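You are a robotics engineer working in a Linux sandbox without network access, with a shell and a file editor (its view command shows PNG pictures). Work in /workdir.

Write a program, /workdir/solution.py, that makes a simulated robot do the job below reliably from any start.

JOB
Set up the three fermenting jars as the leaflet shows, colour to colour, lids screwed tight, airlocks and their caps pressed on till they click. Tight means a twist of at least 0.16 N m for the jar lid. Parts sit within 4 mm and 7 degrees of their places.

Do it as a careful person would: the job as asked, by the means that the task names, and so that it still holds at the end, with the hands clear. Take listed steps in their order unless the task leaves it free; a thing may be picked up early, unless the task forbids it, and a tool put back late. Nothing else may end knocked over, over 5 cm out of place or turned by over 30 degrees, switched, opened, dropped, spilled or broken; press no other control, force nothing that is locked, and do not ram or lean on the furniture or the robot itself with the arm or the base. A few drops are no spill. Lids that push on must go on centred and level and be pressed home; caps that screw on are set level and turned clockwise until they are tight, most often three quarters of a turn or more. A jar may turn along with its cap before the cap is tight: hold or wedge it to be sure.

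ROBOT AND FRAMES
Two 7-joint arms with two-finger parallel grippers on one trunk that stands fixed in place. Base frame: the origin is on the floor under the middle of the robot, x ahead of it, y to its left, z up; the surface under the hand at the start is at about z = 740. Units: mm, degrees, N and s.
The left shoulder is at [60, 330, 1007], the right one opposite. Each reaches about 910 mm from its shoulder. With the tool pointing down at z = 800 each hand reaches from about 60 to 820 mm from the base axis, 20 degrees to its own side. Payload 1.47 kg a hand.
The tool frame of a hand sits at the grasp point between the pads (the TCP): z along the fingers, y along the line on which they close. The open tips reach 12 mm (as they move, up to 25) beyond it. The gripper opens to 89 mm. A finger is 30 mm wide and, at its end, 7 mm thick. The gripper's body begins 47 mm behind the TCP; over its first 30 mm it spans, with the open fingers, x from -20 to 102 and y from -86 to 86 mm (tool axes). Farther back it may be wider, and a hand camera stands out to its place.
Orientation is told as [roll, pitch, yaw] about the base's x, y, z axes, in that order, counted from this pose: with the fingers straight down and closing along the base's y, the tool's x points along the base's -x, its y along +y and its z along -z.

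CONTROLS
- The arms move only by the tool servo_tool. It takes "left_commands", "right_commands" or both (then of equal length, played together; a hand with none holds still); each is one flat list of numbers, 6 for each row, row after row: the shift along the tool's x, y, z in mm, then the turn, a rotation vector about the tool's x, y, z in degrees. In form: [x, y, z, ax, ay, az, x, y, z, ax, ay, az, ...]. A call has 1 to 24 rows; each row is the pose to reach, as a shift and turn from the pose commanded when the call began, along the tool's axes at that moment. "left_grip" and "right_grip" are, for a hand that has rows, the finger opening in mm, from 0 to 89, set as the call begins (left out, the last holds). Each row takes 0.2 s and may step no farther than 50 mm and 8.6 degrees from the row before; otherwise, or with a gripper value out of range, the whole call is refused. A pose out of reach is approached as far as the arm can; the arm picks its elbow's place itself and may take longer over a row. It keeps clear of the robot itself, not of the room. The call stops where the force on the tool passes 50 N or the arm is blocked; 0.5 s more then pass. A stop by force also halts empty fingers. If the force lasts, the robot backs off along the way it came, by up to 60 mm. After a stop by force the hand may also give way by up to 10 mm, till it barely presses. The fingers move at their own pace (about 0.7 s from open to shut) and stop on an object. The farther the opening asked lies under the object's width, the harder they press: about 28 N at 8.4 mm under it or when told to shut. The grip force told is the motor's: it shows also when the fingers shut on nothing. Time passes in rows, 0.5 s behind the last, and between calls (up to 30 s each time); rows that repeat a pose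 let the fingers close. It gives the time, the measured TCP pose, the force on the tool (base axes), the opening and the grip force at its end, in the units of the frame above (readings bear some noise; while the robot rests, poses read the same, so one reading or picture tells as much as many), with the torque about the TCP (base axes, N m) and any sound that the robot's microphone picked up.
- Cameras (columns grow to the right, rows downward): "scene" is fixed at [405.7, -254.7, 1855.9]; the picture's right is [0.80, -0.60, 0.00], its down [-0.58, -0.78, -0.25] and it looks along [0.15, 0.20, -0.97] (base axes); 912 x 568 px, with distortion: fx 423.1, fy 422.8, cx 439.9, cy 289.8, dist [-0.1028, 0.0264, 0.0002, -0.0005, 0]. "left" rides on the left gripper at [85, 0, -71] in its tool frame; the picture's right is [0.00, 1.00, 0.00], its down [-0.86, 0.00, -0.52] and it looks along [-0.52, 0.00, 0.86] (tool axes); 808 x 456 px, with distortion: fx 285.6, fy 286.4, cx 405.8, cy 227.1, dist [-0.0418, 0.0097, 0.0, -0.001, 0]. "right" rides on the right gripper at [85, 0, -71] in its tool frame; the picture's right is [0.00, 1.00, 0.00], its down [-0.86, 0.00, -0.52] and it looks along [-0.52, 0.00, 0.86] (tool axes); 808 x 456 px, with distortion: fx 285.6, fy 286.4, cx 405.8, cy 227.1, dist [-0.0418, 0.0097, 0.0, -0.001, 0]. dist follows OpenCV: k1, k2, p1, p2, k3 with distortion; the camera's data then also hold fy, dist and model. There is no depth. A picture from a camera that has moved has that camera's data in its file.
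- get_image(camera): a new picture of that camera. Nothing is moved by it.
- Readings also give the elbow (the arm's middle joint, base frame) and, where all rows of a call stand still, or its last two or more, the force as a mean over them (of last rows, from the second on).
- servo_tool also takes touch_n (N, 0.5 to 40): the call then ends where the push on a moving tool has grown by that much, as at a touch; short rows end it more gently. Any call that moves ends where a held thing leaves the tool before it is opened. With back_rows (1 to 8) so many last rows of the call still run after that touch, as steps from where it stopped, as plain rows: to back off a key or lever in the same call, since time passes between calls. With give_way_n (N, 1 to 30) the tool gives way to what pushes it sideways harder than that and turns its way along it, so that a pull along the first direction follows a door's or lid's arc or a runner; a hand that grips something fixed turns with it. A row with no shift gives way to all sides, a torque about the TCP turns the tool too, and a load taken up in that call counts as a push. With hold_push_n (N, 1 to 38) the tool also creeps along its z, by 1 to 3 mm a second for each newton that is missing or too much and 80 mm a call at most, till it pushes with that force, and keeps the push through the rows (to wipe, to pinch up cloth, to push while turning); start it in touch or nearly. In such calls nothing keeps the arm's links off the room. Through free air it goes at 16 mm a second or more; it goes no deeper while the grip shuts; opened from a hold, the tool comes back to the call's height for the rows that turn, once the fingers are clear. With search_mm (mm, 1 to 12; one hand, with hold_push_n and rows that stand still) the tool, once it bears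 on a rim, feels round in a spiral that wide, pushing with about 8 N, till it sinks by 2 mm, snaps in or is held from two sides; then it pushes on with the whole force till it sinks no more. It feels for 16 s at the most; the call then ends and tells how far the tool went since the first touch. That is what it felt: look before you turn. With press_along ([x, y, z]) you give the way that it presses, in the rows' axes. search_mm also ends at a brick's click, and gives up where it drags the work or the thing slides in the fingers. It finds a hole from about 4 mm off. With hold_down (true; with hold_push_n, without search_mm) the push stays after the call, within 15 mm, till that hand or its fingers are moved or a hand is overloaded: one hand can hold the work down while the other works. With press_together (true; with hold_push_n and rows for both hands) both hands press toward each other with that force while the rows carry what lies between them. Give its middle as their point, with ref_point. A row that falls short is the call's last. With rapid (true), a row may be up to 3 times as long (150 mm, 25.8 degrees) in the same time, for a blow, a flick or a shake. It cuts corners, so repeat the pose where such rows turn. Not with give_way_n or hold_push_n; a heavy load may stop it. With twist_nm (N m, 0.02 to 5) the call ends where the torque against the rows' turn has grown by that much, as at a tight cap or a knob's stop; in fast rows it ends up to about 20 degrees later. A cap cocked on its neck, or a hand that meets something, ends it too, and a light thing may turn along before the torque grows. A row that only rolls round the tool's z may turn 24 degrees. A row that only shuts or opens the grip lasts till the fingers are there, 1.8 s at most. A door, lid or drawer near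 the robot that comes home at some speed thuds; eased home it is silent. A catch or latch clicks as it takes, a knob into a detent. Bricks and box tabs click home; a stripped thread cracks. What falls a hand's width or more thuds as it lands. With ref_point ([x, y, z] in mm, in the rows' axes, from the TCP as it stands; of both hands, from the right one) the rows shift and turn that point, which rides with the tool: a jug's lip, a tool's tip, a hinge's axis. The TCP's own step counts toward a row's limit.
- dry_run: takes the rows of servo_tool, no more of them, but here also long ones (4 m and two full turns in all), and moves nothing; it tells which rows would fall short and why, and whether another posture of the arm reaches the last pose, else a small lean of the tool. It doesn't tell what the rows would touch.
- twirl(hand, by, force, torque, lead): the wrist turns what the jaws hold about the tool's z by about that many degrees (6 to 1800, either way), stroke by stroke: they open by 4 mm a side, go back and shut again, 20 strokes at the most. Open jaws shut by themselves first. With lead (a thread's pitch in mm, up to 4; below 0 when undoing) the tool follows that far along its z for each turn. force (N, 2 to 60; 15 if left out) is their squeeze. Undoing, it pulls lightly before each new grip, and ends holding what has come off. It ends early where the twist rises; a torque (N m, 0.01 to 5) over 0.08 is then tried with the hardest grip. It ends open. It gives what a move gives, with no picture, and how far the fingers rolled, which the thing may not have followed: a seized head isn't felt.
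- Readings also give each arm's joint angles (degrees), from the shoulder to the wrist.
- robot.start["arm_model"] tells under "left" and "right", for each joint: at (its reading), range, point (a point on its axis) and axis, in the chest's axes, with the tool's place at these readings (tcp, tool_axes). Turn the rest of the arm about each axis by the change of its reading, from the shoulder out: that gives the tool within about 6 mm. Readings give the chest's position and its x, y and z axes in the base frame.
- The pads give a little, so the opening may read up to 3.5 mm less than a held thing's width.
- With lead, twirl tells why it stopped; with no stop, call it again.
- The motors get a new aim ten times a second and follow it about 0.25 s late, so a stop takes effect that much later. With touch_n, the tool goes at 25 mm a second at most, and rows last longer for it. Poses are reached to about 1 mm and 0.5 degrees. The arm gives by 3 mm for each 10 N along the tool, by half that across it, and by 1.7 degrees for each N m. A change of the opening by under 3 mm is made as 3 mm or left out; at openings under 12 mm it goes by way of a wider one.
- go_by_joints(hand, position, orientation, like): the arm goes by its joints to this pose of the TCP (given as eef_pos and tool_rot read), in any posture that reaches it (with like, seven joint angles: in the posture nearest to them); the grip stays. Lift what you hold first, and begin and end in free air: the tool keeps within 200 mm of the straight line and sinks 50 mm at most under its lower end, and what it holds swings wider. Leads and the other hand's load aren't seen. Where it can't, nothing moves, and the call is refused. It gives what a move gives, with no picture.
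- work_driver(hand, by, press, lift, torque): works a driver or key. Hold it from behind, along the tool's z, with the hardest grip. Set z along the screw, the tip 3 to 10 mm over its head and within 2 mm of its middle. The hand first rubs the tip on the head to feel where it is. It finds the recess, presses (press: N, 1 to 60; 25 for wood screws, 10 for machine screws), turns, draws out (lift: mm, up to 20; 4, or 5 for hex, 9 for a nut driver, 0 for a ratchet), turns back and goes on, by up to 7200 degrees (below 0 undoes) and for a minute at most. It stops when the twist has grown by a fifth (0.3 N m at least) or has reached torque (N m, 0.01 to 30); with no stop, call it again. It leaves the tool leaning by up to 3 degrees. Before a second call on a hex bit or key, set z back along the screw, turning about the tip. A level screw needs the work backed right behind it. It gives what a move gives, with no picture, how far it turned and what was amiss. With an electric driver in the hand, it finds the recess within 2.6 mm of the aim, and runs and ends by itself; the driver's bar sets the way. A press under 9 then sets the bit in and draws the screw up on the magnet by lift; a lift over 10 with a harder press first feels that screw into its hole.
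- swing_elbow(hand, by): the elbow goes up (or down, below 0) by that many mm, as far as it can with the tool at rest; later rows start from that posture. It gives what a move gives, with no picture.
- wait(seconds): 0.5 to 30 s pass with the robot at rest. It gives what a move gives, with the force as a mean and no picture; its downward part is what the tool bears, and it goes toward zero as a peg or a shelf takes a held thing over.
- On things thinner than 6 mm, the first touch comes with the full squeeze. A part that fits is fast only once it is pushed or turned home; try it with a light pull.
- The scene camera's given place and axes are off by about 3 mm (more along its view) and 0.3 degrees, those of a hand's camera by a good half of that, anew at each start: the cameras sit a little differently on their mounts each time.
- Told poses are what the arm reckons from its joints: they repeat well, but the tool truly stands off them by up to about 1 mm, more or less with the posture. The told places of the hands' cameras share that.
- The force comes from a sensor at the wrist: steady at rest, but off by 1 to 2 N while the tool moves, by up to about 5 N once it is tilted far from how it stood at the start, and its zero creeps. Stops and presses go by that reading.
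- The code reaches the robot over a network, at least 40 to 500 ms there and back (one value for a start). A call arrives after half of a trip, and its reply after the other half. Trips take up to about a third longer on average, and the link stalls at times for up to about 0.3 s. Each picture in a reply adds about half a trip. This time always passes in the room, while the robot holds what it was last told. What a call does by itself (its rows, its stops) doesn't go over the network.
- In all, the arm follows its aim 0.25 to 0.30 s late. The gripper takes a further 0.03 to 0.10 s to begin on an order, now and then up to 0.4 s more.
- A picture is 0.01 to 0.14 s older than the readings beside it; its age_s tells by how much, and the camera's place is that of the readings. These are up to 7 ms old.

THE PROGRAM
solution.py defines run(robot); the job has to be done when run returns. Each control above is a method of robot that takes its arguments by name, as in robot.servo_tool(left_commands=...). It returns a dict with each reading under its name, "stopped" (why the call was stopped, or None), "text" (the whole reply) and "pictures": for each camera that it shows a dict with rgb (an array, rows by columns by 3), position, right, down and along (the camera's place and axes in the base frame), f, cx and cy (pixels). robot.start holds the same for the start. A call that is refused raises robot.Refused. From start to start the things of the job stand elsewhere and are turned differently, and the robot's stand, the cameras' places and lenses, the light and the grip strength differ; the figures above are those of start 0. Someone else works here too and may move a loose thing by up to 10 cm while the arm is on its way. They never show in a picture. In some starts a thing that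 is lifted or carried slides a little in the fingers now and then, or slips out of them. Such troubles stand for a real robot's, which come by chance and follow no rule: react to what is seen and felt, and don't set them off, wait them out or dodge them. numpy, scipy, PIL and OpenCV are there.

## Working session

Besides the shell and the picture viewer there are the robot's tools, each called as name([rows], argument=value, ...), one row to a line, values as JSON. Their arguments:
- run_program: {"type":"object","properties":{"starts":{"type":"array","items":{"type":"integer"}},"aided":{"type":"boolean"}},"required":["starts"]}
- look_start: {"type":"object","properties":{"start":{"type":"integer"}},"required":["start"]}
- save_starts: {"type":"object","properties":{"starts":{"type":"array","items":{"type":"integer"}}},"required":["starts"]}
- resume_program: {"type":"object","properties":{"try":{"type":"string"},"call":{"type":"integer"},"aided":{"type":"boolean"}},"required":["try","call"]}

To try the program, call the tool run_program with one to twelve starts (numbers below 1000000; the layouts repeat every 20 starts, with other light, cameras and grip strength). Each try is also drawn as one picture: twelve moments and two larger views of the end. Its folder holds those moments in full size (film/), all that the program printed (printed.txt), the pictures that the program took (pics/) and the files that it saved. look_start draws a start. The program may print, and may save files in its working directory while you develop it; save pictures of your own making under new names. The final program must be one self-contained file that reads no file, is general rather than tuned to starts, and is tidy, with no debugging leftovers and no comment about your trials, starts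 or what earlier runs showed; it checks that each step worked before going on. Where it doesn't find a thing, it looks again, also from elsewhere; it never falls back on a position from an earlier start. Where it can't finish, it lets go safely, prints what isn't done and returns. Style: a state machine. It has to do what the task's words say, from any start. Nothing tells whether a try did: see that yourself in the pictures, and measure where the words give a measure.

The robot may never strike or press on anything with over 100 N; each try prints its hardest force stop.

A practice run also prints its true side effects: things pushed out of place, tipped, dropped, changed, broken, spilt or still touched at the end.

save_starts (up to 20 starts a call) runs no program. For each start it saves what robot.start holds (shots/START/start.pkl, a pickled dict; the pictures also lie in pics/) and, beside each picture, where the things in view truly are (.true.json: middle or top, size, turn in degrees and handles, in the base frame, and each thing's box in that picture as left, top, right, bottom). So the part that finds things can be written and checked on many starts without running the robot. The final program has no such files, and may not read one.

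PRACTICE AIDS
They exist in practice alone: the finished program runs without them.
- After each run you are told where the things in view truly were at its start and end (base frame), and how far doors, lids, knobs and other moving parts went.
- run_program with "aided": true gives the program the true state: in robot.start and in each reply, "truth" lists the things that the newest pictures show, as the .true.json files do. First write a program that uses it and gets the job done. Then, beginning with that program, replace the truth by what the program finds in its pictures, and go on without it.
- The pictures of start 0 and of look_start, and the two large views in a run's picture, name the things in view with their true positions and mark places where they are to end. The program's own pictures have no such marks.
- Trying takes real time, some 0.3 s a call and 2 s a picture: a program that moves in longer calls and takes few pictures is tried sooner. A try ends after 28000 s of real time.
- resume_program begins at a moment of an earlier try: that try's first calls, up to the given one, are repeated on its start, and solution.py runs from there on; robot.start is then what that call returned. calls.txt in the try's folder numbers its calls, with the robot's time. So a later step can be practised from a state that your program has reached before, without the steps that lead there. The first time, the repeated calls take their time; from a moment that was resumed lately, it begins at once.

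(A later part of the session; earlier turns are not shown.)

```bash
cd /workdir; ls runs | tail -5; ls runs/012_start0 | head -20; ls runs/012_start0/film; cut -c1-230 runs/012_start0/printed.txt | sed -n 1,140p
```

```text
010_start8
010_start9
011_start0
011_start1
012_start0
calls.txt
film
film.png
pics
printed.txt
solution.py
x001_survey.pkl
x002_survey.pkl
x003_survey.pkl
x004_survey.pkl
x005_survey.pkl
x006_survey.pkl
x007_survey.pkl
x008_survey.pkl
x009_survey.pkl
x010_survey.pkl
x011_survey.pkl
x012_survey.pkl
x013_survey.pkl
x014_survey.pkl
00_0s.png
01_26s.png
02_79s.png
03_105s.png
04_144s.png
05_179s.png
06_257s.png
07_346s.png
08_495s.png
09_615s.png
10_844s.png
11_980s.png
      straighten [  38.  -10.  -18.  123.   -3.   67. -158.] -> l [ 480.2  279.7 1070.1] yaw -180 lean 0 o 88.7 j [5, -11, 2, 112, 0, 79, 7]
      elbow [  80.  -34.  -44.  116.  -23.   90. -139.] -> [  56.  -26.  -30.  117.  -12.   86. -150.]
      straighten [  80.  -34.  -44.  116.  -23.   90. -139.] -> r [ 480.5 -279.9 1069.9] yaw 180 lean 0 o 88.7 j [4, -11, 2, 112, 0, 79, 6]
      seek stand [620. -49.] 0.67
      seek rack [ 725. -353.] 0.49; cabbage jar [674. 200.] 0.29; beetroot jar [692. 444.] 0.38; carrot jar -; weight [559. 292.] 0.67; weight [445.  95.] 0.66; weight [430. -21.] 0.57; green lid [503. 181.] 0.65; purple lid [825.
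      seek carrot jar [757.  -3.] 0.42; orange airlock [ 717. -532.] 0.26
table [ 226. 1062. -692.  592.] cameras [[0.69, 1.16, -0.44, -0.08, 0.03, -0.08], [0.49, 1.82, 0.05, -0.08, -0.03, 0.04]] missing []
   110 survey l [620.5 -50.4 899.8] yaw -94 lean 0 o 88.7 j [53, 52, -37, 58, 29, 78, 108]
== 110 cpu 15 cabbage jar at [673.7 201.9 778. ] -> stand: left grip 0 cost 0.0 leans [0, 0] psi [-45, 19]
      x17 measure cabbage jar True 0.40 moved [ 0.  -0.3  0. ] [-0.  0.  0.] true-est [ 0.3  0.4 -0. ]
   116 approach l [672.7 202.2 862.8] yaw 124 lean 0 o 68.7 j [25, 37, -18, 84, 12, 60, -52]
      lower 5 from [-0.3  0.5 39.9] to [ 0.4 -0.5 -0.6] touch False  F [ 0.   0.1 -0.7] M [-0.01, -0.02, -0.01] o 68.7
   122 grasp l [674.1 201.1 797.4] yaw 123 lean 0 o 56.0 j [24, 43, -16, 86, 13, 54, -53]
   126 carry l [636.1  23.4 839.6] yaw 171 lean 0 o 56.0 j [43, 46, -22, 75, 18, 63, 10]
      x18 in hand cabbage jar [-1.4  0.4 -0.1  0.3 -0.5 -0.1] score 0.40 true-est [ 0.3 -0.2  0. ]
      x18 measure stand True 0.65 moved [0.4 0.1 0. ] [0. 0. 0.] true-est [-0.2  0.6  0.1]
      lower 6 from [ 0.2 -0.5 28.5] to [0.1 0.1 5.1] touch True part-goal [0.1 0.1 0.1] F [-0.4  0.1 -2.3] M [-0.01, -0.05, -0.01] o 56.0
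   131 seat l [638.2  24.1 809.7] yaw 171 lean 0 o 56.0 j [42, 48, -21, 77, 18, 59, 9]
      x19 measure stand True 0.70 moved [ 0.1  0.2 -0. ] [0. 0. 0.] true-est [-0.3  0.4  0.1]
   136 verify l [637.4  24.1 897.8] yaw 171 lean 0 o 65.5 j [42, 42, -22, 70, 16, 70, 11]
== 136 cpu 16 beetroot jar at [692.1 443.6 778. ] -> stand: left grip 0 cost 0.2 leans [0, 0] psi [15, -65]
      x20 measure beetroot jar True 0.32 moved [-0.2  0.5 -0. ] [-0.  -0.   0.3] true-est [-0.9  1.8  0. ]
   139 approach l [692.  443.3 863.4] yaw -155 lean 0 o 69.6 j [12, 44, -33, 77, 24, 66, 2]
      lower 5 from [ 0.5 -0.2 40. ] to [-0.3  0.6 -0.2] touch False  F [-0.4  0.4  0. ] M [-0.04, -0.08, -0.01] o 69.6
   145 grasp l [691.5 444.8 797.9] yaw -155 lean 0 o 56.0 j [11, 49, -31, 80, 26, 58, 1]
   152 carry l [624.  -51.2 838.6] yaw 81 lean 0 o 56.0 j [36, 51, -4, 63, 3, 67, -66]
      x21 in hand beetroot jar [ 0.1 -0.2 -0.1 -0.3 -0.1  0.2] score 0.30 true-est [-0.2  0.2  0.1]
      x21 measure stand True 0.39 moved [-0.5 -0.2  0. ] [0. 0. 0.] true-est [0.1 0.6 0.1]
      lower 6 from [ 0.8  0.4 27.8] to [-0.  -0.2  5. ] touch True part-goal [ 0.1 -0.1  0. ] F [ 0.  0. -2.] M [0.03, -0.05, -0.02] o 56.0
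   157 seat l [624.4 -51.4 809.7] yaw 81 lean 0 o 56.0 j [38, 52, -6, 65, 5, 62, -67]
      x22 measure stand True 0.62 moved [-0.1 -0.4  0. ] [0. 0. 0.] true-est [0.2 1.  0.1]
   161 verify l [624.2 -51.8 898. ] yaw 81 lean 0 o 65.5 j [37, 49, -6, 57, 4, 75, -66]
== 161 cpu 16 carrot jar at [757.4  -1.8 778. ] -> stand: left grip 1 cost 1.1 leans [15, 15] psi [-18, -64]
      x23 measure carrot jar True 0.45 moved [ 0.1 -0.   0. ] [-0.  -0.   0.4] true-est [0.4 0.8 0. ]
      x23 measure stand True 0.55 moved [ 0.6  0.8 -0. ] [ 0.   0.  -0.2] true-est [-0.4  0.2  0.1]
   164 approach l [755.7  -0.1 862.4] yaw 138 lean 15 o 69.6 j [28, 63, -11, 42, 16, 61, -23]
      lower 5 from [ 0.   0.2 39.7] to [-0.2 -0.5 -0.4] touch False  F [ 0.   0.1 -0.5] M [-0.02, -0.04, -0.03] o 69.6
   170 grasp l [755.8  -0.3 797.4] yaw 139 lean 15 o 56.0 j [28, 67, -10, 45, 16, 54, -24]
   174 carry l [ 613.9 -124.   838.9] yaw 81 lean 15 o 56.0 j [35, 53, 1, 61, 14, 60, -70]
      x24 in hand carrot jar [ 0.1 -0.1 -0.2  0.1 -0.1  0.1] score 0.34 true-est [ 0.4  0.6 -0.7]
      x24 measure stand True 0.40 moved [-0.4 -0.3 -0. ] [ 0.  -0.   0.2] true-est [0.  0.5 0.1]
      lower 6 from [ 0.4 -0.3 28.7] to [ 0.1 -0.2  5.4] touch True part-goal [ 0.4 -0.   0.4] F [-0.3  0.  -2. ] M [0.0, -0.07, -0.01] o 56.0
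   180 seat l [ 613.7 -124.   809.5] yaw 82 lean 15 o 56.0 j [35, 55, 2, 62, 14, 56, -70]
      x25 measure stand True 0.63 moved [ 0.1 -0.6  0. ] [ 0.   0.  -0.1] true-est [-0.1  1.1  0.1]
   185 verify l [ 606.5 -121.   897.9] yaw 81 lean 0 o 65.5 j [41, 63, -4, 32, 3, 86, -60]
== 185 cpu 17 weight at [444.8  95.  752.6] -> cabbage jar: left grip 0 cost 0.0 leans [0, 0] psi [1, 4]
      x26 measure weight True 0.61 moved [ 0.2  0.4 -0. ] [0. 0. 0.] true-est [-0.   0.6 -0.6]
   188 approach l [443.8  94.2 845.8] yaw 150 lean 0 o 27.5 j [49, 7, -17, 131, 2, 42, 0]
      lower 5 from [ 0.4  0.2 40.2] to [ 0.3  0.6 -0.6] touch False  F [-0.5  0.2 -0.2] M [-0.01, -0.08, -0.01] o 27.5
   194 grasp l [445.3  95.9 780.3] yaw 150 lean 0 o 13.9 j [50, 16, -19, 132, 10, 33, -6]
   198 carry l [636.7  23.4 880.1] yaw 156 lean 0 o 13.9 j [39, 42, -17, 72, 12, 67, -2]
      x27 in hand weight [-0.2 -0.1 -0.7  0.  -3.2  0. ] score 0.35 true-est [-0.6  0.5 -0.8]
      x27 measure stand True 0.39 moved [ 0.5  0.7 -0. ] [ 0.  0. -0.] true-est [-0.5  0.4  0.1]
      x27 measure cabbage jar True 0.40 moved [ 0.4 -0.4  0.1] [-0.  -0.  -0.4] true-est [-0.5  0.5 -0.2]
      lower 4 from [ 0.2  0.1 38.2] to [ 0.3 -0.  14.6] touch True part-goal [ 0.3 -0.2 10.2] F [-0.8  0.2 -1. ] M [-0.01, -0.13, -0.01] o 13.9
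   203 seat l [636.5  24.  849.8] yaw 156 lean 3 o 13.9 j [41, 41, -18, 80, 15, 57, -4]
      x28 measure stand True 0.38 moved [-0.2  0.2 -0. ] [ 0.  0. -0.] true-est [-0.3  0.2  0.1]
      x28 measure cabbage jar True 0.43 moved [ 0.  -0.5  0.2] [-0.  -0.   0.4] true-est [-0.3  0.7 -0.4]
   208 verify l [637.6  23.8 894.8] yaw 156 lean 0 o 22.3 j [40, 42, -18, 71, 13, 69, -3]
== 208 cpu 18 weight at [429.8 -23.2 752.6] -> beetroot jar: right grip 0 cost 0.0 leans [0, 0] psi [5, -20]
      x29 measure weight True 0.55 moved [0.4 0.2 0. ] [0. 0. 0.] true-est [-0.1 -0.  -0.6]
   215 approach r [429.4 -23.2 845.2] yaw -135 lean 0 o 28.1 j [6, 14, 35, 124, -11, 45, 2]
      lower 5 from [-0.2 -1.1 40.5] to [ 0.3  0.5 -0.3] touch False  F [-0.2  0.   0.4] M [0.01, -0.04, 0.0] o 28.1
   221 grasp r [430.3 -22.6 780.3] yaw -135 lean 0 o 13.9 j [8, 23, 32, 125, -21, 37, 9]
   225 carry r [625.7 -51.  880.5] yaw -174 lean 0 o 13.9 j [10, 38, 23, 81, -16, 64, 29]
      x30 in hand weight [-0.7 -0.4 -0.5  0.  -1.3  0. ] score 0.24 true-est [0.  0.8 0.1]
      x30 measure stand True 0.38 moved [ 0.5 -0.  -0. ] [ 0.  0. -0.] true-est [-0.9  0.2  0.1]
      x30 measure beetroot jar True 0.33 moved [-0.4 -0.5  0.3] [ 0.  -0.   0.5] true-est [-0.3 -0.6 -0.3]
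      lower 4 from [-0.2  0.4 37.5] to [ 0.5 -0.1 16.3] touch True part-goal [ 0.6 -0.1 11.9] F [-0.9  0.2  1.1] M [-0.06, 0.03, 0.01] o 13.9
   230 seat r [625.9 -51.9 851.9] yaw -174 lean 1 o 13.9 j [10, 39, 22, 85, -17, 58, 30]
      x31 measure stand True 0.36 moved [ 0.1 -0.  -0. ] [0. 0. 0.] true-est [-0.9  0.2  0.1]
      x31 measure beetroot jar True 0.34 moved [-0.1 -0.1 -0.2] [ 0.  -0.   0.1] true-est [-0.3 -0.4 -0. ]
   235 verify r [625.7 -51.1 895.8] yaw -174 lean 0 o 22.9 j [10, 37, 22, 80, -15, 66, 28]
== 235 cpu 18 weight at [558.2 293.7 752.6] -> carrot jar: left grip 1 cost 0.7 leans [15, 15] psi [5, 1]
      x32 measure weight True 0.63 moved [-0.1 -0.4 -0. ] [ 0.  0. -0.] true-est [-0.1 -0.3 -0.6]
   241 approach l [558.8 293.7 849.1] yaw 180 lean 15 o 27.5 j [36, 9, -31, 134, 8, 24, -1]
      lower 5 from [ 0.1 -0.2 39.8] to [ 0.   0.1 -0. ] touch False  F [-0.4  0.5 -0.2] M [-0.06, -0.07, -0.04] o 27.5
   247 grasp l [558.8 293.5 783.7] yaw -180 lean 15 o 13.9 j [30, 19, -23, 134, 20, 14, -10]
   252 carry l [ 616.1 -126.7  883.8] yaw 142 lean 15 o 13.9 j [47, 44, -12, 72, 10, 50, -4]
      x33 in hand weight [-0.8  0.1  2.   0.   0.7  0. ] score 0.38 true-est [ 0.7 -0.9  2.5]
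      x33 measure stand True 0.42 moved [-0.6 -0.2 -0. ] [ 0.  0. -0.] true-est [-0.3  0.4  0.1]
      x33 measure carrot jar True 0.32 moved [ 0.2 -0.2  0.2] [-0.  -0.  -0.5] true-est [ 0.4  0.5 -0.1]
      lower 4 from [-0.   0.3 37.7] to [ 0.5 -0.2  8.4] touch True part-goal [ 0.4 -0.3  4. ] F [-0.7  0.9  0.3] M [-0.08, -0.06, -0.04] o 13.9
   257 seat l [ 615.2 -127.5  849.5] yaw 142 lean 14 o 13.9 j [48, 47, -13, 73, 13, 47, -5]
      x34 measure stand True 0.31 moved [-0.2 -0.3 -0. ] [-0.   0.  -0.1] true-est [-0.1  0.8  0.1]
      x34 measure carrot jar True 0.29 moved [ 0.2 -0.1 -0.1] [ 0.  -0.  -0.3] true-est [-0.4  1.  -0.1]
   263 verify l [ 607.5 -120.7  895.5] yaw 142 lean 0 o 22.9 j [42, 65, -12, 29, 11, 87, -2]
== 263 cpu 19 green lid at [502.1 182.7 751.3] -> cabbage jar: left grip 0 cost 0.1 leans [0, 0] psi [3, -41]
      x35 measure green lid True 0.57 moved [ 0.  -0.1  0. ] [-0.  0.  0.] true-est [-0.1  0.3 -0.3]
   267 approach l [501.2 182.8 830.2] yaw 165 lean 0 o 66.1 j [43, 12, -25, 128, 8, 42, -2]
      lower 5 from [ 0.7 -0.1 39.9] to [-0.   0.2  0.4] touch False  F [-0.5  0.2 -0.5] M [0.0, -0.08, -0.01] o 66.1
   273 grasp l [502.1 182.9 765.3] yaw 165 lean 0 o 51.6 j [40, 21, -21, 129, 14, 32, -7]
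   276 carry l [636.6  22.  865.2] yaw 111 lean 0 o 51.6 j [37, 43, -13, 74, 10, 65, -46]
      x36 in hand green lid [ 0.6 -0.2 -0.5  0.1  0.5 -0. ] score 0.53 true-est [ 0.   0.6 -0.1]
      x36 measure stand True 0.31 moved [0.3 0.5 0. ] [-0.  0. -0.] true-est [-0.4  0.3  0.1]
      x36 measure cabbage jar True 0.29 moved [-0.4 -0.2 -0.2] [-0.  -0.  -0.4] true-est [-0.1  1.  -0.2]
      lower 5 from [-0.1  0.3 22.1] to [-0.1  0.7 10.9] touch True part-goal [-0.2  0.8  6.2] F [-0.6  0.7 -0.1] M [-0.08, -0.07, -0.02] o 51.6
   280 seat l [636.7  24.1 846.3] yaw 111 lean 1 o 51.6 j [36, 44, -13, 74, 9, 64, -46]
      x37 measure stand True 0.43 moved [-0.   0.3 -0. ] [0.  0.  0.1] true-est [-0.3 -0.   0.1]
      x37 measure green lid True 0.51 moved [-0.2  1.  -0.4] [-0. -0.  0.] true-est [ 0.2  0.7 -0.7]
      lower 5 from [-0.3  0.  25.8] to [ 0.  -0.6 -0.2] touch False  F [-0.4  0.4 -0.4] M [-0.03, -0.06, -0.01] o 60.9
      * ['fingers rolled: 434.0', 'strokes: 5', 'stopped: the twist at the wrist rose to the torque asked for']
   330 screw l [636.3  23.7 907.5] yaw 119 lean 1 o 65.2 j [27, 40, 2, 70, -2, 70, -32]
      x38 measure stand True 0.38 moved [-0.3 -0.4  0. ] [-0.   0.  -0.1] true-est [-0.1  0.4  0.1]
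      x38 measure cabbage jar True 0.29 moved [-0.2  0.  -0.5] [0.  0.  1.2] true-est [-0.7  1.1  0.3]
   331 verify l [636.9  24.5 908.6] yaw 119 lean 0 o 65.2 j [27, 40, 2, 70, -2, 70, -33]
== 331 cpu 19 purple lid at [825.2 307.5 751.3] -> beetroot jar: left grip 1 cost 0.8 leans [15, 15] psi [2, -38]
      x39 measure purple lid True 0.57 moved [-0.3 -1.1  0. ] [-0.  0.  0.] true-est [ 0.1  0.6 -0.3]
   334 approach l [826.  307.6 831.3] yaw -180 lean 15 o 65.2 j [6, 62, -10, 50, 10, 54, -2]
      lower 5 from [-0.3  0.2 40.6] to [ 0.2 -0.7 -0.2] touch False  F [-0.3  0.6 -0.6] M [-0.06, -0.07, -0.03] o 65.2
   340 grasp l [826.5 305.6 767.9] yaw -180 lean 15 o 51.6 j [6, 67, -9, 50, 10, 48, -2]
   345 carry l [626.2 -54.2 868.5] yaw 112 lean 15 o 51.6 j [25, 39, 9, 82, 4, 47, -39]
      x40 in hand purple lid [ 0.4 -0.3 -0.8  0.1  0.4  0. ] score 0.49 true-est [ 0.  -0.1 -0.7]
      x40 measure stand True 0.27 moved [0.2 0.6 0. ] [0.  0.  0.2] true-est [-0.3 -0.2  0.1]
      x40 measure beetroot jar True 0.42 moved [ 0.3 -0.3  0.3] [-0.  -0.  -0.1] true-est [ 0.1 -0.5 -0.3]
      lower 5 from [ 0.1  0.4 22.6] to [ 0.1 -0.1 10.6] touch True part-goal [0.1 0.  5.9] F [-0.3  1.  -0.3] M [-0.14, -0.06, -0.02] o 51.6
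   348 seat l [625.3 -53.  848.8] yaw 112 lean 14 o 51.6 j [25, 41, 9, 83, 4, 45, -39]
      x41 measure stand True 0.38 moved [-0.1 -0.5 -0. ] [ 0.   0.  -0.1] true-est [-0.2  0.3  0.1]
      x41 measure purple lid True 0.52 moved [ 0.4  0.4 -0.1] [-0. -0. -0.] true-est [-0.2  0.7 -0.9]
      lower 5 from [ 0.2 -0.5 24.5] to [-0.   0.1  0.6] touch False  F [-0.4  0.5 -0.5] M [-0.04, -0.04, 0.0] o 60.9
      * ['fingers rolled: 428.0', 'strokes: 5', 'stopped: the twist at the wrist rose to the torque asked for']
   398 screw l [624.6 -50.2 908.1] yaw 105 lean 0 o 64.7 j [28, 48, 11, 57, -8, 75, -38]
      x42 measure stand True 0.32 moved [-0.1 -0.2  0. ] [0.  0.  0.1] true-est [-0.1  0.5  0.1]
      x42 measure beetroot jar True 0.35 moved [ 0.2 -0.4 -0.1] [ 0.   0.  -0.2] true-est [-0.   1.6 -0.2]
   399 verify l [624.7 -51.7 908. ] yaw 105 lean 0 o 64.7 j [29, 49, 10, 55, -8, 77, -38]
== 399 cpu 20 orange lid at [627.6 302.6 751.2] -> carrot jar: left grip 1 cost 0.8 leans [15, 15] psi [3, -17]
      x43 measure orange lid True 0.60 moved [-0.3 -0.1  0. ] [0. 0. 0.] true-est [ 147.7 -157.5   18.8]
   403 approach l [630.1 302.3 832.4] yaw 179 lean 15 o 64.7 j [9, 21, -6, 119, 4, 26, 0]
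      lower 5 from [-0.3  0.6 40. ] to [ 0.3 -0.1 -0.2] touch False  F [-0.9  0.7 -0.9] M [-0.06, -0.17, -0.04] o 64.7
   408 grasp l [629.1 302.3 767.9] yaw 180 lean 15 o 51.9 j [9, 29, -6, 120, 5, 16, 0]
   413 carry l [ 614.7 -128.8  865.9] yaw 126 lean 15 o 51.9 j [31, 46, 11, 72, -6, 48, -13]
      x44 in hand orange lid [ 0.4  0.3 -0.8  0.   0.3  0. ] score 0.40 true-est [ -0.7  -0.2 -38.1]
      x44 measure stand True 0.45 moved [ 0.2  0.  -0. ] [ 0.  0. -0.] true-est [-0.3  0.5  0.1]
      x44 measure carrot jar True 0.27 moved [-0.7  0.1 -0.4] [0.  0.  0.2] true-est [-0.1  0.6  0.4]
      lower 5 from [ 0.1  0.2 22.5] to [-0.6  0.1 11.6] touch True part-goal [-0.5  0.1  6.9] F [-0.8  0.7 -0.2] M [-0.1, -0.15, 0.01] o 51.9
   417 seat l [ 613.6 -127.4  849.1] yaw 126 lean 15 o 51.9 j [31, 47, 11, 74, -6, 46, -13]
      x45 measure stand True 0.39 moved [ 0.1 -0.1  0. ] [ 0.   0.  -0.1] true-est [-0.4  0.5  0.1]
      x45 measure orange lid True 0.50 moved [ 0.6  0.2 -0.3] [ 0. -0. -0.] true-est [ -0.7  -1.6 -21. ]
      lower 5 from [ 0.   0.2 24.9] to [-0.2 -0.7  0.2] touch False  F [-0.6  0.   0.6] M [0.0, -0.08, 0.01] o 60.9
      * ['fingers rolled: 454.0', 'strokes: 5', 'stopped: the twist at the wrist rose to the torque asked for']
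```

```bash
cd /workdir; cut -c1-200 runs/012_start0/printed.txt | sed -n 141,420p | grep -v "measure stand" | cut -c1-170
```

```text
   472 screw r [ 612.5 -125.9  907.9] yaw 165 lean 1 o 75.1 j [22, 26, -2, 93, 1, 61, 35]
      x46 measure carrot jar True 0.36 moved [0.2 0.2 0.3] [-0. -0.  0.] true-est [-0.8 -0.1  0.1]
   473 verify r [ 613.8 -126.5  907.6] yaw 165 lean 0 o 75.1 j [22, 26, -2, 92, 1, 62, 34]
== 473 cpu 22 green airlock at [ 462.9 -119.9  757. ] -> green lid: left grip 3 cost 7.2 leans [0, 0] psi [-137, 6] VIA [414.5 189.9 757. ]
      x47 measure green airlock True 0.46 moved [-0.4 -0.2 -0. ] [ 0.   0.  -0.1] true-est [-0.6  0.   0. ]
   484 approach l [ 476.1 -120.6  840.7] yaw -4 lean 0 o 47.3 j [32, 37, 20, 89, -15, 57, -128]
      lower 5 from [-0.5 -0.  39.6] to [ 0.4 -0.1 -0.3] touch False  F [-0.4  0.5 -1. ] M [-0.04, -0.05, 0.0] o 47.3
   490 grasp l [ 476.1 -121.3  775.6] yaw -4 lean 0 o 33.9 j [33, 42, 18, 91, -15, 49, -128]
      x48 in hand green airlock [ 1.3  0.3 -0.3  0.   0.1  0.2] score 0.46 true-est [-0.1  0.5 -0.4]
      lower 4 from [-0.6  0.  16. ] to [ 0.5 -0.4  6.2] touch True part-goal [-222.5  165.1  -71.9] F [-0.6  0.5 -0.9] M [-0.05, -0.06, 0.0] o 33.9
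   505 set_down l [366.2 204.2 840.9] yaw 164 lean 0 o 42.9 j [16, -14, 6, 155, 3, 39, 4]
== 505 cpu 22 green airlock at [380.1 200.  757. ] -> green lid: right grip 0 cost 3.6 leans [45, 45] psi [-94, -85]
      x49 measure green airlock True 0.44 moved [ 0.  -2.4 -0. ] [ 0.   0.  -0.8] true-est [-0.1 -0.5  0. ]
   512 approach r [350.2 206.2 834.7] yaw 164 lean 45 o 48.1 j [48, 45, 38, 91, -74, 80, 129]
      lower 5 from [-0.1 -0.  40.8] to [ 0.2  0.3 -0.7] touch False  F [0.6 0.9 1.9] M [-0.04, 0.29, -0.09] o 48.1
   518 grasp r [355.3 205.6 769.4] yaw 163 lean 45 o 33.6 j [49, 53, 36, 89, -78, 78, 134]
      elbow [-19.  48.  64.  94. -21.  46. 100.] -> [ 1. 33. 35. 95. 12. 45. 79.]
   526 carry r [642.4  11.4 911.6] yaw 111 lean 45 o 33.6 j [-4, 52, 35, 68, 20, 68, 81]
      x50 in hand green airlock [ 1.4  0.3 -0.6 -0.1 -1.7  0.1] score 0.47 true-est [-0.   1.7  0.2]
      x50 measure green lid True 0.50 moved [-0.5 -0.1  0.5] [-0. -0. -0.] true-est [-0.1  1.   0.6]
      lower 5 from [ 0.1  0.5 18.9] to [0.3 0.5 6.1] touch True part-goal [0.3 0.5 1.4] F [-2.  -0.6  0.8] M [0.12, -0.22, -0.24] o 33.6
      lower 25 from [ 0.3  0.5 21. ] to [ 0.7  0.5 20.8] touch True part-goal [0.6 0.7 1.3] F [-1.9 -0.8  2. ] M [0.16, -0.21, -0.24] o 33.6
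      * ['heard: snap']
      lower 38 from [ 0.7  0.5 20.8] to [ 0.5 -0.2 19.5] touch False part-goal [0.6 0.9 0.1] F [-5.7 -3.5 26.3] M [0.45, 0.39, -0.07] o 33.6
   540 seat r [641.7  12.7 892.6] yaw 111 lean 44 o 33.6 j [-3, 52, 34, 70, 20, 66, 80]
      x51 measure green lid True 0.33 moved [ 0.6 -0.   0.5] [-0. -0. -0.] true-est [-0.9 -0.1  0.1]
   547 verify r [635.9  22.2 970.1] yaw 111 lean 0 o 42.9 j [25, 48, 15, 47, -12, 86, 105]
== 547 cpu 23 purple airlock at [ 635.  -484.6  757. ] -> purple lid: right grip 5 cost 7.3 leans [15, 0] psi [15, -118] VIA [365.  132.7 757. ]
      x52 measure purple airlock True 0.56 moved [ 0.1 -0.4 -0. ] [-0.  -0.  -0.1] true-est [29. 49. -2.]
   551 approach r [ 646.3 -491.7  840.9] yaw 174 lean 15 o 47.6 j [-38, 39, 24, 87, 0, 60, -13]
      elbow [-38.  39.  24.  87.  -0.  60. -13.] -> [-36.  38.  21.  87.   2.  60. -14.]
      lower 5 from [-0.2  1.2 40.3] to [ 0.1 -0.8  0.3] touch False  F [-1.   0.   0.6] M [-0.02, -0.14, -0.04] o 47.6
   558 grasp r [ 647.5 -492.   775.2] yaw 174 lean 15 o 32.8 j [-35, 45, 19, 88, 1, 53, -15]
      elbow [-35.  45.  19.  88.   1.  53. -15.] -> [-35.  45.  19.  88.   1.  53. -15.]
      x53 in hand purple airlock [ 0.1 -0.3 -0.9  0.   0.4  0.1] score 0.42 true-est [257.3 -75.   11.4]
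      lower 4 from [ 0.   0.6 16.8] to [-0.2 -0.1  7. ] touch True part-goal [-260.7  183.8  -71.1] F [-0.3 -0.2  0.5] M [0.06, -0.06, -0.01] o 32.8
   573 set_down r [385.1  87.7 840.5] yaw 115 lean 1 o 42.3 j [20, 24, 34, 113, -17, 48, 129]
== 573 cpu 24 purple airlock at [380.  100.1 757. ] -> purple lid: right grip 0 cost 3.1 leans [45, 45] psi [83, -78]
      elbow [-26.  47.  71. 124. -27.  32.   0.] -> [  9.  20.  36. 124.  33.  34. -42.]
      x54 measure purple airlock True 0.43 moved [-1.3 -0.4 -0. ] [-0.  -0.   0.5] true-est [258.3 -75.7  33. ]
   581 approach r [390.8  76.  835.4] yaw -65 lean 45 o 47.3 j [-11, 30, 52, 125, 41, 33, -114]
      lower 5 from [ 0.2  0.1 40. ] to [-0.2 -0.1 -0.4] touch False  F [-2.2 -0.3 -0.5] M [0.08, -0.24, -0.27] o 47.3
   587 grasp r [389.6  75.7 769.8] yaw -65 lean 45 o 33.1 j [-8, 40, 49, 124, 40, 26, -119]
   596 carry r [630.  -63.4 911.6] yaw 111 lean 45 o 33.1 j [-4, 42, 20, 77, 33, 73, 69]
      x55 in hand purple airlock [ 1.1 -0.  -0.3 -0.1 -1.6  0.1] score 0.42 true-est [ -0.5   1.  -57.8]
      x55 measure purple lid True 0.49 moved [0.2 0.1 0.3] [-0. -0. -0.] true-est [-0.6  1.5 -0.4]
      lower 5 from [ 0.4  0.2 19.6] to [0.1 0.3 5.5] touch True part-goal [-0.1  0.3  0.9] F [-1.9 -0.2  0.4] M [0.18, -0.16, -0.22] o 33.1
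      * ['heard: snap']
      lower 25 from [ 0.1  0.3 21. ] to [ 0.3  0.3 19.6] touch True part-goal [ 0.1  0.9 -0.4] F [-2.1  0.   1.4] M [0.47, -0.1, -0.25] o 33.1
   605 seat r [630.  -62.9 892.1] yaw 112 lean 44 o 33.1 j [-3, 43, 20, 78, 32, 71, 68]
      x56 measure purple lid True 0.41 moved [-0.7  0.1  0.3] [ 0. -0. -0.] true-est [-0.4  0.4 -0.7]
   610 verify r [625.5 -53.7 970.6] yaw 111 lean 0 o 42.3 j [21, 33, 7, 72, -4, 76, 97]
== 610 cpu 25 orange airlock at [ 717.3 -531.9  757. ] -> orange lid: right grip 5 cost 6.6 leans [0, 0] psi [53, -118] VIA [365.  132.7 757. ]
      x57 measure orange airlock True 0.39 moved [-0.1  0.   0. ] [ 0.  -0.  -0.4] true-est [-53.2  95.8  -2. ]
   615 approach r [ 728.4 -524.7  842.3] yaw -143 lean 0 o 47.3 j [-23, 56, 14, 54, -12, 71, -49]
      elbow [-23.  56.  14.  54. -12.  71. -49.] -> [-23.  56.  14.  54. -12.  71. -49.]
      lower 5 from [-0.3  0.8 40.2] to [ 0.3  0.2 -0.1] touch False  F [-0.5  0.4  0.4] M [-0.05, -0.08, 0.0] o 47.3
   622 grasp r [ 728.  -523.8  775.6] yaw -143 lean 0 o 33.9 j [-23, 60, 13, 57, -13, 64, -48]
      elbow [-23.  60.  13.  57. -13.  64. -48.] -> [-23.  60.  13.  57. -13.  64. -48.]
      x58 in hand orange airlock [ 0.4 -0.  -0.9  0.   0.6  0. ] score 0.25 true-est [256.4 -76.   10.9]
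      lower 4 from [ 0.3 -0.7 15.8] to [-0.1  0.5  7.6] touch True part-goal [-248.7  259.5  -69.8] F [-0.2 -0.3  0.6] M [0.01, -0.05, -0.01] o 33.9
   638 set_down r [385.6  89.1 841.1] yaw 115 lean 1 o 42.9 j [24, 23, 30, 112, -14, 48, 127]
== 638 cpu 25 orange airlock at [380.  100.1 757. ] -> orange lid: right grip 0 cost 3.1 leans [45, 45] psi [83, -73]
      elbow [-27.  49.  71. 125. -23.  30. -19.] -> [ 10.  21.  33. 123.  40.  36. -63.]
      x59 measure orange airlock True 0.42 moved [ 1.9  1.9 -0. ] [-0.  -0.  -0.1] true-est [255.2 -78.   33. ]
   646 approach r [391.2  76.6 834.9] yaw -65 lean 45 o 48.1 j [-4, 27, 45, 124, 47, 37, -118]
      lower 5 from [-0.4 -0.2 39.7] to [0.6 0.8 0.6] touch False  F [-1.8 -0.8 -0.8] M [0.15, -0.19, -0.25] o 48.1
   652 grasp r [393.3  78.8 770.8] yaw -66 lean 45 o 33.6 j [-2, 37, 43, 123, 47, 28, -123]
   661 carry r [ 617.4 -140.   911.7] yaw 110 lean 45 o 33.6 j [-8, 36, 15, 86, 36, 76, 62]
      x60 in hand orange airlock [ 0.1 -0.4 -0.1  0.3 -1.5 -0.3] score 0.36 true-est [ -0.5  -0.4 -73.5]
      x60 measure orange lid True 0.49 moved [-0.1 -0.3  1.1] [-0. -0. -0.] true-est [ -0.3  -0.6 -15.5]
      lower 5 from [ 0.2  0.8 19.4] to [0.3 0.1 5.5] touch True part-goal [0.  0.3 0.9] F [-1.9 -0.4  0.9] M [0.11, -0.17, -0.21] o 33.6
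      * ['heard: snap']
      lower 25 from [ 0.3  0.1 21. ] to [ 1.3  0.8 19.7] touch True part-goal [ 1.2  1.2 -0.3] F [-1.8  1.1  0.8] M [0.2, -0.29, -0.18] o 33.6
   669 seat r [ 618.5 -138.2  891.8] yaw 110 lean 44 o 33.6 j [-7, 37, 15, 86, 35, 74, 61]
      x61 measure orange lid True 0.33 moved [-0.3  0.5  0.5] [-0. -0. -0.] true-est [ -0.2  -2.6 -16. ]
   674 verify r [ 614.2 -128.   971.7] yaw 109 lean 0 o 42.9 j [15, 23, 6, 86, -3, 71, 92]
== 674 cpu 26 bell at [ 616.  -413.   755.1] -> green airlock: right grip 0 cost 0.3 leans [0, 0] psi [-21, 5]
      x62 measure bell True 0.53 moved [ 0.3 -0.1 -0. ] [ 0.  0. -0.] true-est [-0.3  0.2 -0.1]
   678 approach r [ 616.2 -413.1  852.7] yaw 150 lean 0 o 32.8 j [-10, 25, 2, 104, -2, 52, 23]
      lower 5 from [ 0.1 -0.1 40.3] to [ 0.1 -0.2 -0.4] touch False  F [-0.2  0.1  0.4] M [-0.01, -0.03, 0.0] o 32.8
   684 grasp r [ 616.4 -413.4  786.9] yaw 150 lean 0 o 18.8 j [-11, 31, 2, 106, -1, 43, 22]
   689 carry r [635.4  23.3 961.7] yaw -144 lean 0 o 18.8 j [22, 48, 21, 49, -16, 84, 1]
      x63 in hand bell [ 0.7  0.3 -1.4 -0.2 -1.8 -0. ] score 0.06 true-est [-1.3 -0.5 -1. ]
      x63 measure green airlock True 0.28 moved [0.8 0.5 0.5] [-0.  0.  0.] true-est [-0.9 -0.2 -1. ]
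      lower 4 from [-0.6 -0.8 50.7] to [ 0.7  0.6 24.9] touch True part-goal [ 0.4  0.7 20.5] F [-0.4  0.4  0.7] M [-0.07, -0.02, -0.01] o 18.8
   694 seat r [637.1  24.  926.4] yaw -144 lean 2 o 18.8 j [20, 46, 21, 59, -15, 76, 2]
      x64 measure green airlock True 0.37 moved [0.1 0.2 0.3] [-0.  0.  0.] true-est [-1.4 -0.4 -1.3]
   700 verify r [637.8  24.3 959.7] yaw -144 lean 0 o 28.1 j [22, 49, 20, 47, -15, 85, 1]
== 700 cpu 27 bell at [ 664.4 -436.3  755.1] -> purple airlock: right grip 0 cost 0.0 leans [0, 0] psi [10, -4]
      x65 measure bell True 0.47 moved [ 0.1  0.2 -0. ] [ 0.  0. -0.] true-est [-0.5  0.1 -0.1]
   704 approach r [ 665.2 -436.2  852.1] yaw -180 lean 0 o 32.8 j [-16, 35, 8, 88, -5, 58, -7]
      lower 5 from [-0.6  0.6 39.5] to [0.6 0.1 0.2] touch False  F [-0.3  0.4  0.6] M [-0.06, -0.04, 0.0] o 32.8
   710 grasp r [ 665.1 -436.   787.4] yaw 180 lean 1 o 18.8 j [-16, 40, 7, 92, -6, 49, -6]
   715 carry r [627.8 -52.1 962. ] yaw -159 lean 0 o 18.8 j [14, 34, 18, 72, -10, 75, 10]
      x66 in hand bell [ 0.1 -0.1 -0.8  0.1 -2.1  0. ] score 0.07 true-est [-2.  -0.1 -0.8]
      x66 measure purple airlock True 0.32 moved [0.2 0.2 0.5] [-0.  0.  0.] true-est [ -0.8   0.1 -39. ]
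      lower 4 from [-0.6 -0.1 50.9] to [ 0.4  0.7 24.4] touch True part-goal [ 0.2  0.5 20. ] F [-0.4  0.3  0.9] M [-0.06, -0.01, 0.0] o 18.8
   720 seat r [625.1 -50.9 926.5] yaw -159 lean 2 o 18.8 j [13, 33, 18, 80, -11, 67, 11]
      x67 measure purple airlock True 0.32 moved [0.2 0.1 0.4] [-0.  0.  0.] true-est [-2.   0.1 11.6]
   725 verify r [626.2 -51.2 960.5] yaw -159 lean 0 o 28.1 j [14, 34, 18, 72, -10, 75, 10]
== 725 cpu 28 bell at [ 882.7 -367.1  755.1] -> orange airlock: right grip 3 cost 1.5 leans [30, 30] psi [3, -19]
      x68 measure bell True 0.48 moved [-1.  -0.7 -0. ] [ 0.  0. -0.] true-est [ 0.3  0.9 -0.1]
   729 approach r [ 879.  -365.7  855.6] yaw -180 lean 30 o 32.8 j [-7, 63, 9, 50, -8, 38, 0]
      lower 5 from [-0.2  0.2 40. ] to [-0.2 -0.3 -0. ] touch False  F [0.2 1.6 1.7] M [-0.21, 0.17, -0.1] o 32.8
   734 grasp r [ 877.6 -367.8  791.2] yaw 180 lean 30 o 18.8 j [-7, 69, 8, 50, -9, 31, 0]
   739 carry r [ 609.7 -126.6  965.3] yaw -175 lean 30 o 18.8 j [10, 6, 11, 121, -22, 25, 34]
      x69 in hand bell [ 0.5  0.5  3.3 -0.  -8.1 -0. ] score 0.29 true-est [-1.8  0.4  3.4]
      x69 measure orange airlock False 0.16 moved [0. 0. 0.] [0. 0. 0.] true-est [  0.6  -2.7 -53.6]
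      lower 4 from [ 0.1 -0.5 52. ] to [-0.1  0.3 22. ] touch True part-goal [-0.   0.1 17.7] F [0.4 1.5 2.2] M [-0.23, 0.23, -0.14] o 18.8
   745 seat r [ 600.9 -126.5  930.1] yaw -175 lean 38 o 18.8 j [14, 8, 5, 128, -52, 12, 61]
      x70 measure orange airlock True 0.23 moved [-0.   0.1 -0.4] [ 0.  0. -0.] true-est [-1.8  0.1 12.8]
   751 verify r [ 612.  -125.9  959.2] yaw -175 lean 0 o 28.1 j [11, 24, 11, 88, -5, 69, 18]
== 751 cpu 28 green cap at [ 471.1 -297.3  745.7] -> green airlock: right grip 0 cost 0.4 leans [0, 0] psi [40, 34]
      x71 measure green cap True 0.58 moved [ 0.7 -0.4 -0. ] [ 0.  0. -0.] true-est [-0.8 -0.3  0.3]
   754 approach r [ 470.1 -297.2  831.4] yaw -135 lean 0 o 53.9 j [-2, 2, 7, 140, -1, 39, -40]
      lower 5 from [ 0.7  0.1 40.8] to [-0.1 -0.3  0.1] touch False  F [-0.1  0.8  0. ] M [-0.12, -0.01, 0.0] o 53.9
   760 grasp r [ 471.8 -298.   766.8] yaw -135 lean 0 o 39.1 j [-2, 12, 6, 141, -2, 27, -39]
   765 carry r [638.9  24.4 941.3] yaw -114 lean 0 o 39.1 j [24, 49, 16, 50, -12, 82, -30]
      x72 in hand green cap [-0.1  0.2  0.4 -0.1 -2.1 -0. ] score 0.37 true-est [-1.   0.7 -0.1]
      x72 measure green airlock False 0.20 moved [0. 0. 0.] [0. 0. 0.] true-est [-0.9 -0.4 -1.3]
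      lower 12 from [-0.6 -0.8 20.5] to [1.  0.3 6.8] touch False part-goal [ 1.1  0.5 -0.2] F [-3.  -1.1  8.8] M [-0.16, 0.04, -0.01] o 39.1
   770 seat r [638.5  24.  920.1] yaw -114 lean 3 o 39.1 j [21, 46, 17, 61, -11, 73, -30]
      x73 measure green cap True 0.44 moved [ 0.1 -0.6 -0.2] [0. 0. 0.] true-est [0.2 1.1 0. ]
      lower 5 from [ 0.1  0.  14.1] to [ 0.3 -0.2  4.3] touch True  F [0.  1.  1.6] M [-0.17, 0.07, -0.03] o 15.9
      * ['heard: snap']
      lower 25 from [ 0.3 -0.2 21. ] to [ 1.6  0.6 19.6] touch False  F [-4.8 -3.2 22.9] M [-0.35, 0.38, -0.04] o 16.8
   788 press r [642.3  24.4 951.9] yaw -174 lean 15 o 15.9 j [30, 33, 5, 79, -11, 55, 33]
      x74 measure green airlock False 0.18 moved [0. 0. 0.] [0. 0. 0.] true-est [-0.   0.1 -1.3]
   789 verify r [637.5  24.1 974.7] yaw -174 lean 0 o 15.9 j [29, 49, 7, 44, -5, 87, 28]
== 789 cpu 29 purple cap at [ 484.4 -218.8  745.7] -> purple airlock: right grip 0 cost 0.2 leans [0, 0] psi [-14, 11]
      x75 measure purple cap True 0.60 moved [-0.4 -0.2  0. ] [0.  0.  0.1] true-est [129.   93.   44.2]
   792 approach r [ 484.5 -218.7  830.3] yaw -180 lean 0 o 53.1 j [13, 6, 2, 134, 0, 40, 14]
      lower 5 from [-0.2  1.  40.1] to [ 0.7 -0.3  0.1] touch False  F [-0.4  0.7  0.1] M [-0.1, -0.06, 0.0] o 53.1
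   798 grasp r [ 484.7 -219.3  766.8] yaw -180 lean 0 o 39.1 j [13, 16, 2, 135, -1, 29, 15]
   802 carry r [626.9 -51.  941.1] yaw -143 lean 0 o 39.1 j [20, 34, 10, 75, -6, 71, -8]
      x76 in hand purple cap [-0.4  0.3 -0.1 -0.1 -0.7 -0. ] score 0.35 true-est [ -2.8   1.5 -42.4]
      x76 measure purple airlock False 0.08 moved [0. 0. 0.] [0. 0. 0.] true-est [-2.6  1.  11.6]
      lower 12 from [-0.2 -0.  21. ] to [ 0.  -0.3  8.3] touch True part-goal [ 0.1 -0.3  1.3] F [-0.4  0.5  1.1] M [-0.06, -0.04, -0.01] o 39.1
   806 seat r [626.6 -51.  921.2] yaw -143 lean 1 o 39.1 j [19, 34, 10, 78, -6, 67, -8]
      x77 measure purple cap True 0.52 moved [-0.8 -0.1  0.5] [0. 0. 0.] true-est [ -1.7   1.2 -21.7]
      lower 5 from [ 0.3 -0.4 14.9] to [0.3 0.7 3.7] touch True  F [-0.5  0.2  0.7] M [-0.05, -0.06, 0.0] o 16.5
      * ['heard: snap']
      lower 25 from [ 0.3  0.7 21. ] to [ 0.6  0.4 19.8] touch True  F [-0.9  0.6  1.1] M [-0.04, 0.02, -0.01] o 16.5
   822 press r [625.2 -51.2 968.7] yaw -158 lean 0 o 16.5 j [21, 33, 7, 72, -4, 75, 7]
      x78 measure purple airlock False 0.05 moved [0. 0. 0.] [0. 0. 0.] true-est [-1.7  1.  11.6]
   823 verify r [625.1 -51.4 975.1] yaw -158 lean 0 o 16.5 j [21, 33, 7, 71, -4, 76, 7]
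== 823 cpu 30 orange cap at [ 471.3 -390.7  745.8] -> orange airlock: right grip 0 cost 0.2 leans [0, 0] psi [-7, 15]
      x79 measure orange cap True 0.55 moved [-0.2  0.2  0. ] [0.  0.  0.1] true-est [141.9 264.5  44.2]
   827 approach r [ 471.4 -391.1  832.3] yaw 165 lean 0 o 53.1 j [0, 3, -9, 139, 1, 39, 6]
      lower 5 from [-0.3 -0.1 39.4] to [0.4 0.  0.4] touch False  F [-0.3  0.3  0. ] M [-0.05, -0.04, 0.0] o 53.1
   832 grasp r [ 471.2 -390.4  767. ] yaw 165 lean 0 o 38.9 j [0, 12, -8, 140, 4, 28, 4]
   837 carry r [ 614.4 -126.1  940.2] yaw -145 lean 0 o 38.9 j [15, 25, 6, 88, -3, 67, -13]
      x80 in hand orange cap [-0.7  0.   0.2  0.1 -0.2  0. ] score 0.25 true-est [ -2.8   0.5 -41.2]
      x80 measure orange airlock True 0.37 moved [ 0.4 -0.2  0.1] [0. 0. 0.] true-est [-2.4  0.3 12.7]
      lower 12 from [-0.1 -1.1 20.5] to [ 1.7  0.8 11. ] touch True part-goal [1.8 0.8 4. ] F [-0.5  0.2  1.1] M [-0.04, -0.06, 0.0] o 38.9
   841 seat r [ 615.5 -125.1  923.2] yaw -145 lean 0 o 38.9 j [15, 25, 6, 91, -3, 64, -13]
      x81 measure orange cap True 0.58 moved [-0.  -0.2  1. ] [0. 0. 0.] true-est [ -2.5   0.8 -21.2]
      lower 5 from [-0.2 -0.5 14.3] to [1.2 0.3 4.1] touch True  F [-0.4  0.2  0.8] M [-0.03, -0.06, 0.0] o 15.9
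      lower 25 from [ 1.2  0.3 21. ] to [ 1.3  0.7 21. ] touch True  F [-0.9 -0.2  2. ] M [-0.03, -0.03, -0.01] o 15.9
      * ['heard: snap']
      lower 38 from [ 1.3  0.7 21. ] to [ 1.   0.8 19.6] touch False  F [-5.6 -1.8 27. ] M [-0.2, 0.23, 0.0] o 16.8
   862 press r [ 612.4 -127.4  948.4] yaw -160 lean 0 o 15.9 j [16, 24, 5, 88, -2, 68, 1]
      x82 measure orange airlock False 0.15 moved [0. 0. 0.] [0. 0. 0.] true-est [ 1.2  2.5 12.7]
   863 verify r [ 612.5 -127.   974.4] yaw -160 lean 0 o 15.9 j [16, 23, 5, 85, -2, 72, 1]
== 863 cpu 31 slate at [775.2 145.  769.8] -> stand: left grip 2 cost 1.0 leans [15, 15] psi [-123, 97]
      x83 measure slate True 0.50 moved [-0.2 -0.1  0. ] [ 0.   0.  -0.1] true-est [0.  0.1 0.2]
   873 approach l [772.3 140.3 868.8] yaw 37 lean 15 o 20.0 j [14, 57, 9, 50, -22, 66, -116]
      lower 5 from [-0.6 -0.1 39.3] to [-0.4  0.2 -0.1] touch False  F [-0.3  0.1 -0.9] M [0.02, -0.07, 0.0] o 20.0
   878 grasp l [771.5 142.6 801.5] yaw 37 lean 15 o 6.1 j [14, 61, 9, 54, -23, 59, -114]
   889 carry l [648.8  89.4 843.1] yaw -100 lean 15 o 6.1 j [26, 38, -10, 85, 26, 57, 84]
      x84 in hand slate [ 0.5  0.4 -1.7  0.2 -0.1  0.1] score 0.44 true-est [-0.7 -1.4 -2. ]
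      lower 5 from [-0.3  0.5 30.7] to [ 0.9 -0.1 26.5] touch True part-goal [ 1.1 -0.4 21.8] F [-0.1  0.2 -0.4] M [-0.01, 0.01, 0.0] o 6.1
Trouble: the slate did not go in
   894 recover l [648.1  87.1 856.6] yaw -99 lean 15 o 6.1 j [26, 38, -11, 84, 25, 59, 86]
   897 carry l [647.6  87.2 842.2] yaw -99 lean 15 o 6.1 j [25, 38, -10, 85, 25, 57, 85]
      x85 in hand slate [ 0.5 -0.1 -1.5  0.  -0.7  0. ] score 0.45 true-est [-0.5 -2.3 -3.4]
      lower 5 from [-0.1  0.5 29.5] to [ 0.6  0.6 27.7] touch True part-goal [ 0.   1.2 23. ] F [-0.3  1.1 -0.3] M [0.03, -0.07, 0.02] o 6.1
Trouble: the slate did not go in
   903 recover l [646.3  87.2 856.7] yaw -99 lean 14 o 6.1 j [26, 37, -10, 85, 24, 58, 86]
   906 carry l [647.   86.7 839.9] yaw -99 lean 14 o 6.1 j [26, 38, -9, 86, 24, 56, 86]
      x86 in hand slate [ 0.6 -0.1 -1.1 -0.  -0.4 -0. ] score 0.45 true-est [-0.2 -2.9 -3.9]
      lower 5 from [ 0.5 -0.9 29.7] to [ 0.1  0.1 29.2] touch True part-goal [ 0.  -1.7 24.6] F [-0.3  0.2 -0.9] M [-0.02, -0.07, 0.04] o 6.1
Trouble: the slate did not go in
   911 recover l [646.9  84.7 857.5] yaw -99 lean 14 o 6.1 j [26, 37, -10, 84, 23, 59, 87]
   914 carry l [646.3  86.1 839.5] yaw -99 lean 14 o 6.1 j [25, 38, -9, 86, 23, 56, 86]
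      x87 in hand slate [ 0.1 -0.1 -0.7 -0.1 -0.4  0. ] score 0.46 true-est [-0.3 -3.7 -4.2]
      lower 5 from [ 0.9 -0.2 29.8] to [ 0.4  0.6 28.6] touch True part-goal [ 1.4  2.2 23.9] F [-0.2  0.7 -1.6] M [0.0, -0.02, 0.0] o 6.1
Trouble: the slate did not go in
   920 recover l [647.1  86.2 856.7] yaw -99 lean 13 o 6.1 j [26, 37, -9, 84, 22, 59, 87]
   923 carry l [646.1  85.  839.4] yaw -99 lean 13 o 6.1 j [25, 38, -9, 86, 22, 56, 87]
      x88 in hand slate [-0.   0.   0.2 -0.   0.2  0.1] score 0.47 true-est [-1.1 -3.9 -4.9]
      lower 5 from [ 0.2  0.3 30. ] to [ 1.1  0.2 29.6] touch True part-goal [-1.4 -0.2 24.9] F [-0.4  0.1 -0.9] M [-0.06, -0.06, 0.02] o 6.1
Trouble: the slate did not go in
   928 recover l [645.   85.1 857. ] yaw -99 lean 14 o 6.1 j [25, 37, -9, 85, 22, 59, 88]
   931 carry l [647.   85.2 839.5] yaw -99 lean 14 o 6.1 j [24, 39, -8, 85, 22, 57, 87]
      x89 in hand slate [ 0.1  0.1 -0.1 -0.1  0.2  0.1] score 0.46 true-est [-0.9 -3.1 -4.1]
      lower 5 from [ 0.1  0.  29.6] to [ 0.5 -0.3 29.7] touch True part-goal [ 2.3 -1.7 25. ] F [ 0.  -0.3 -0.7] M [-0.05, -0.05, 0.01] o 6.1
Trouble: the slate did not go in
   936 recover l [649.8  83.6 857.2] yaw -99 lean 14 o 6.1 j [25, 38, -8, 83, 22, 59, 88]
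   940 carry l [647.1  85.  838.9] yaw -99 lean 14 o 6.1 j [24, 39, -8, 85, 22, 57, 88]
      x90 in hand slate [-0.3  0.2  0.  -0.  -0.2  0.1] score 0.46 true-est [-1.1 -3.5 -4.5]
      lower 5 from [ 0.2 -0.2 30. ] to [ 0.5  0.3 11.7] touch True part-goal [-0.   2.7  7. ] F [ 0.   0.4 -0.8] M [-0.06, -0.03, 0.01] o 6.1
   944 seat l [646.9  88.2 814.3] yaw -99 lean 14 o 6.1 j [24, 40, -7, 86, 23, 54, 86]
   949 verify l [646.9  85.2 944. ] yaw -99 lean 0 o 14.8 j [31, 35, -12, 73, 8, 73, 100]
== 949 cpu 32 tamper at [753.  -96.  798.5] -> stand: right grip 1 cost 0.4 leans [15, 15] psi [-4, 56]
      x92 measure tamper True 0.44 moved [ 0.1 -0.3  0. ] [ 0. -0.  0.] true-est [-0.1  0.3  0.5]
   956 approach r [747.8 -95.8 927.5] yaw -165 lean 15 o 38.0 j [17, 44, 3, 65, -4, 56, 6]
      lower 5 from [-0.5 -0.1 38.9] to [ 0.3 -0.5  0. ] touch False  F [0.2 1.1 1.1] M [-0.17, 0.09, -0.02] o 38.0
   962 grasp r [749.7 -97.8 861.8] yaw -165 lean 15 o 24.1 j [17, 47, 3, 70, -4, 48, 6]
   966 carry r [ 599.5 -189.6  904.5] yaw -115 lean 15 o 24.1 j [-1, 15, 13, 112, 13, 45, -63]
      x93 in hand tamper [ 0.8  0.1 -1.   0.2 -0.   0. ] score 0.26 true-est [-0.2  0.5 -1.6]
      lower 5 from [ 0.5  0.8 29.6] to [0.5 0.3 8.2] touch True part-goal [ 0.9 -0.   3.6] F [0.1 1.2 0.6] M [-0.13, -0.08, -0.03] o 24.1
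   971 seat r [ 600.5 -189.1  873.9] yaw -115 lean 15 o 24.1 j [-1, 18, 13, 114, 12, 40, -63]
   976 verify r [ 602.4 -186.6  944.1] yaw -115 lean 0 o 33.1 j [5, 19, 11, 97, -4, 64, -48]
   980 finish r [ 469.4 -460.4 1008.4] yaw 162 lean 0 o 33.6 j [-11, -9, -6, 120, -1, 69, 1]
```

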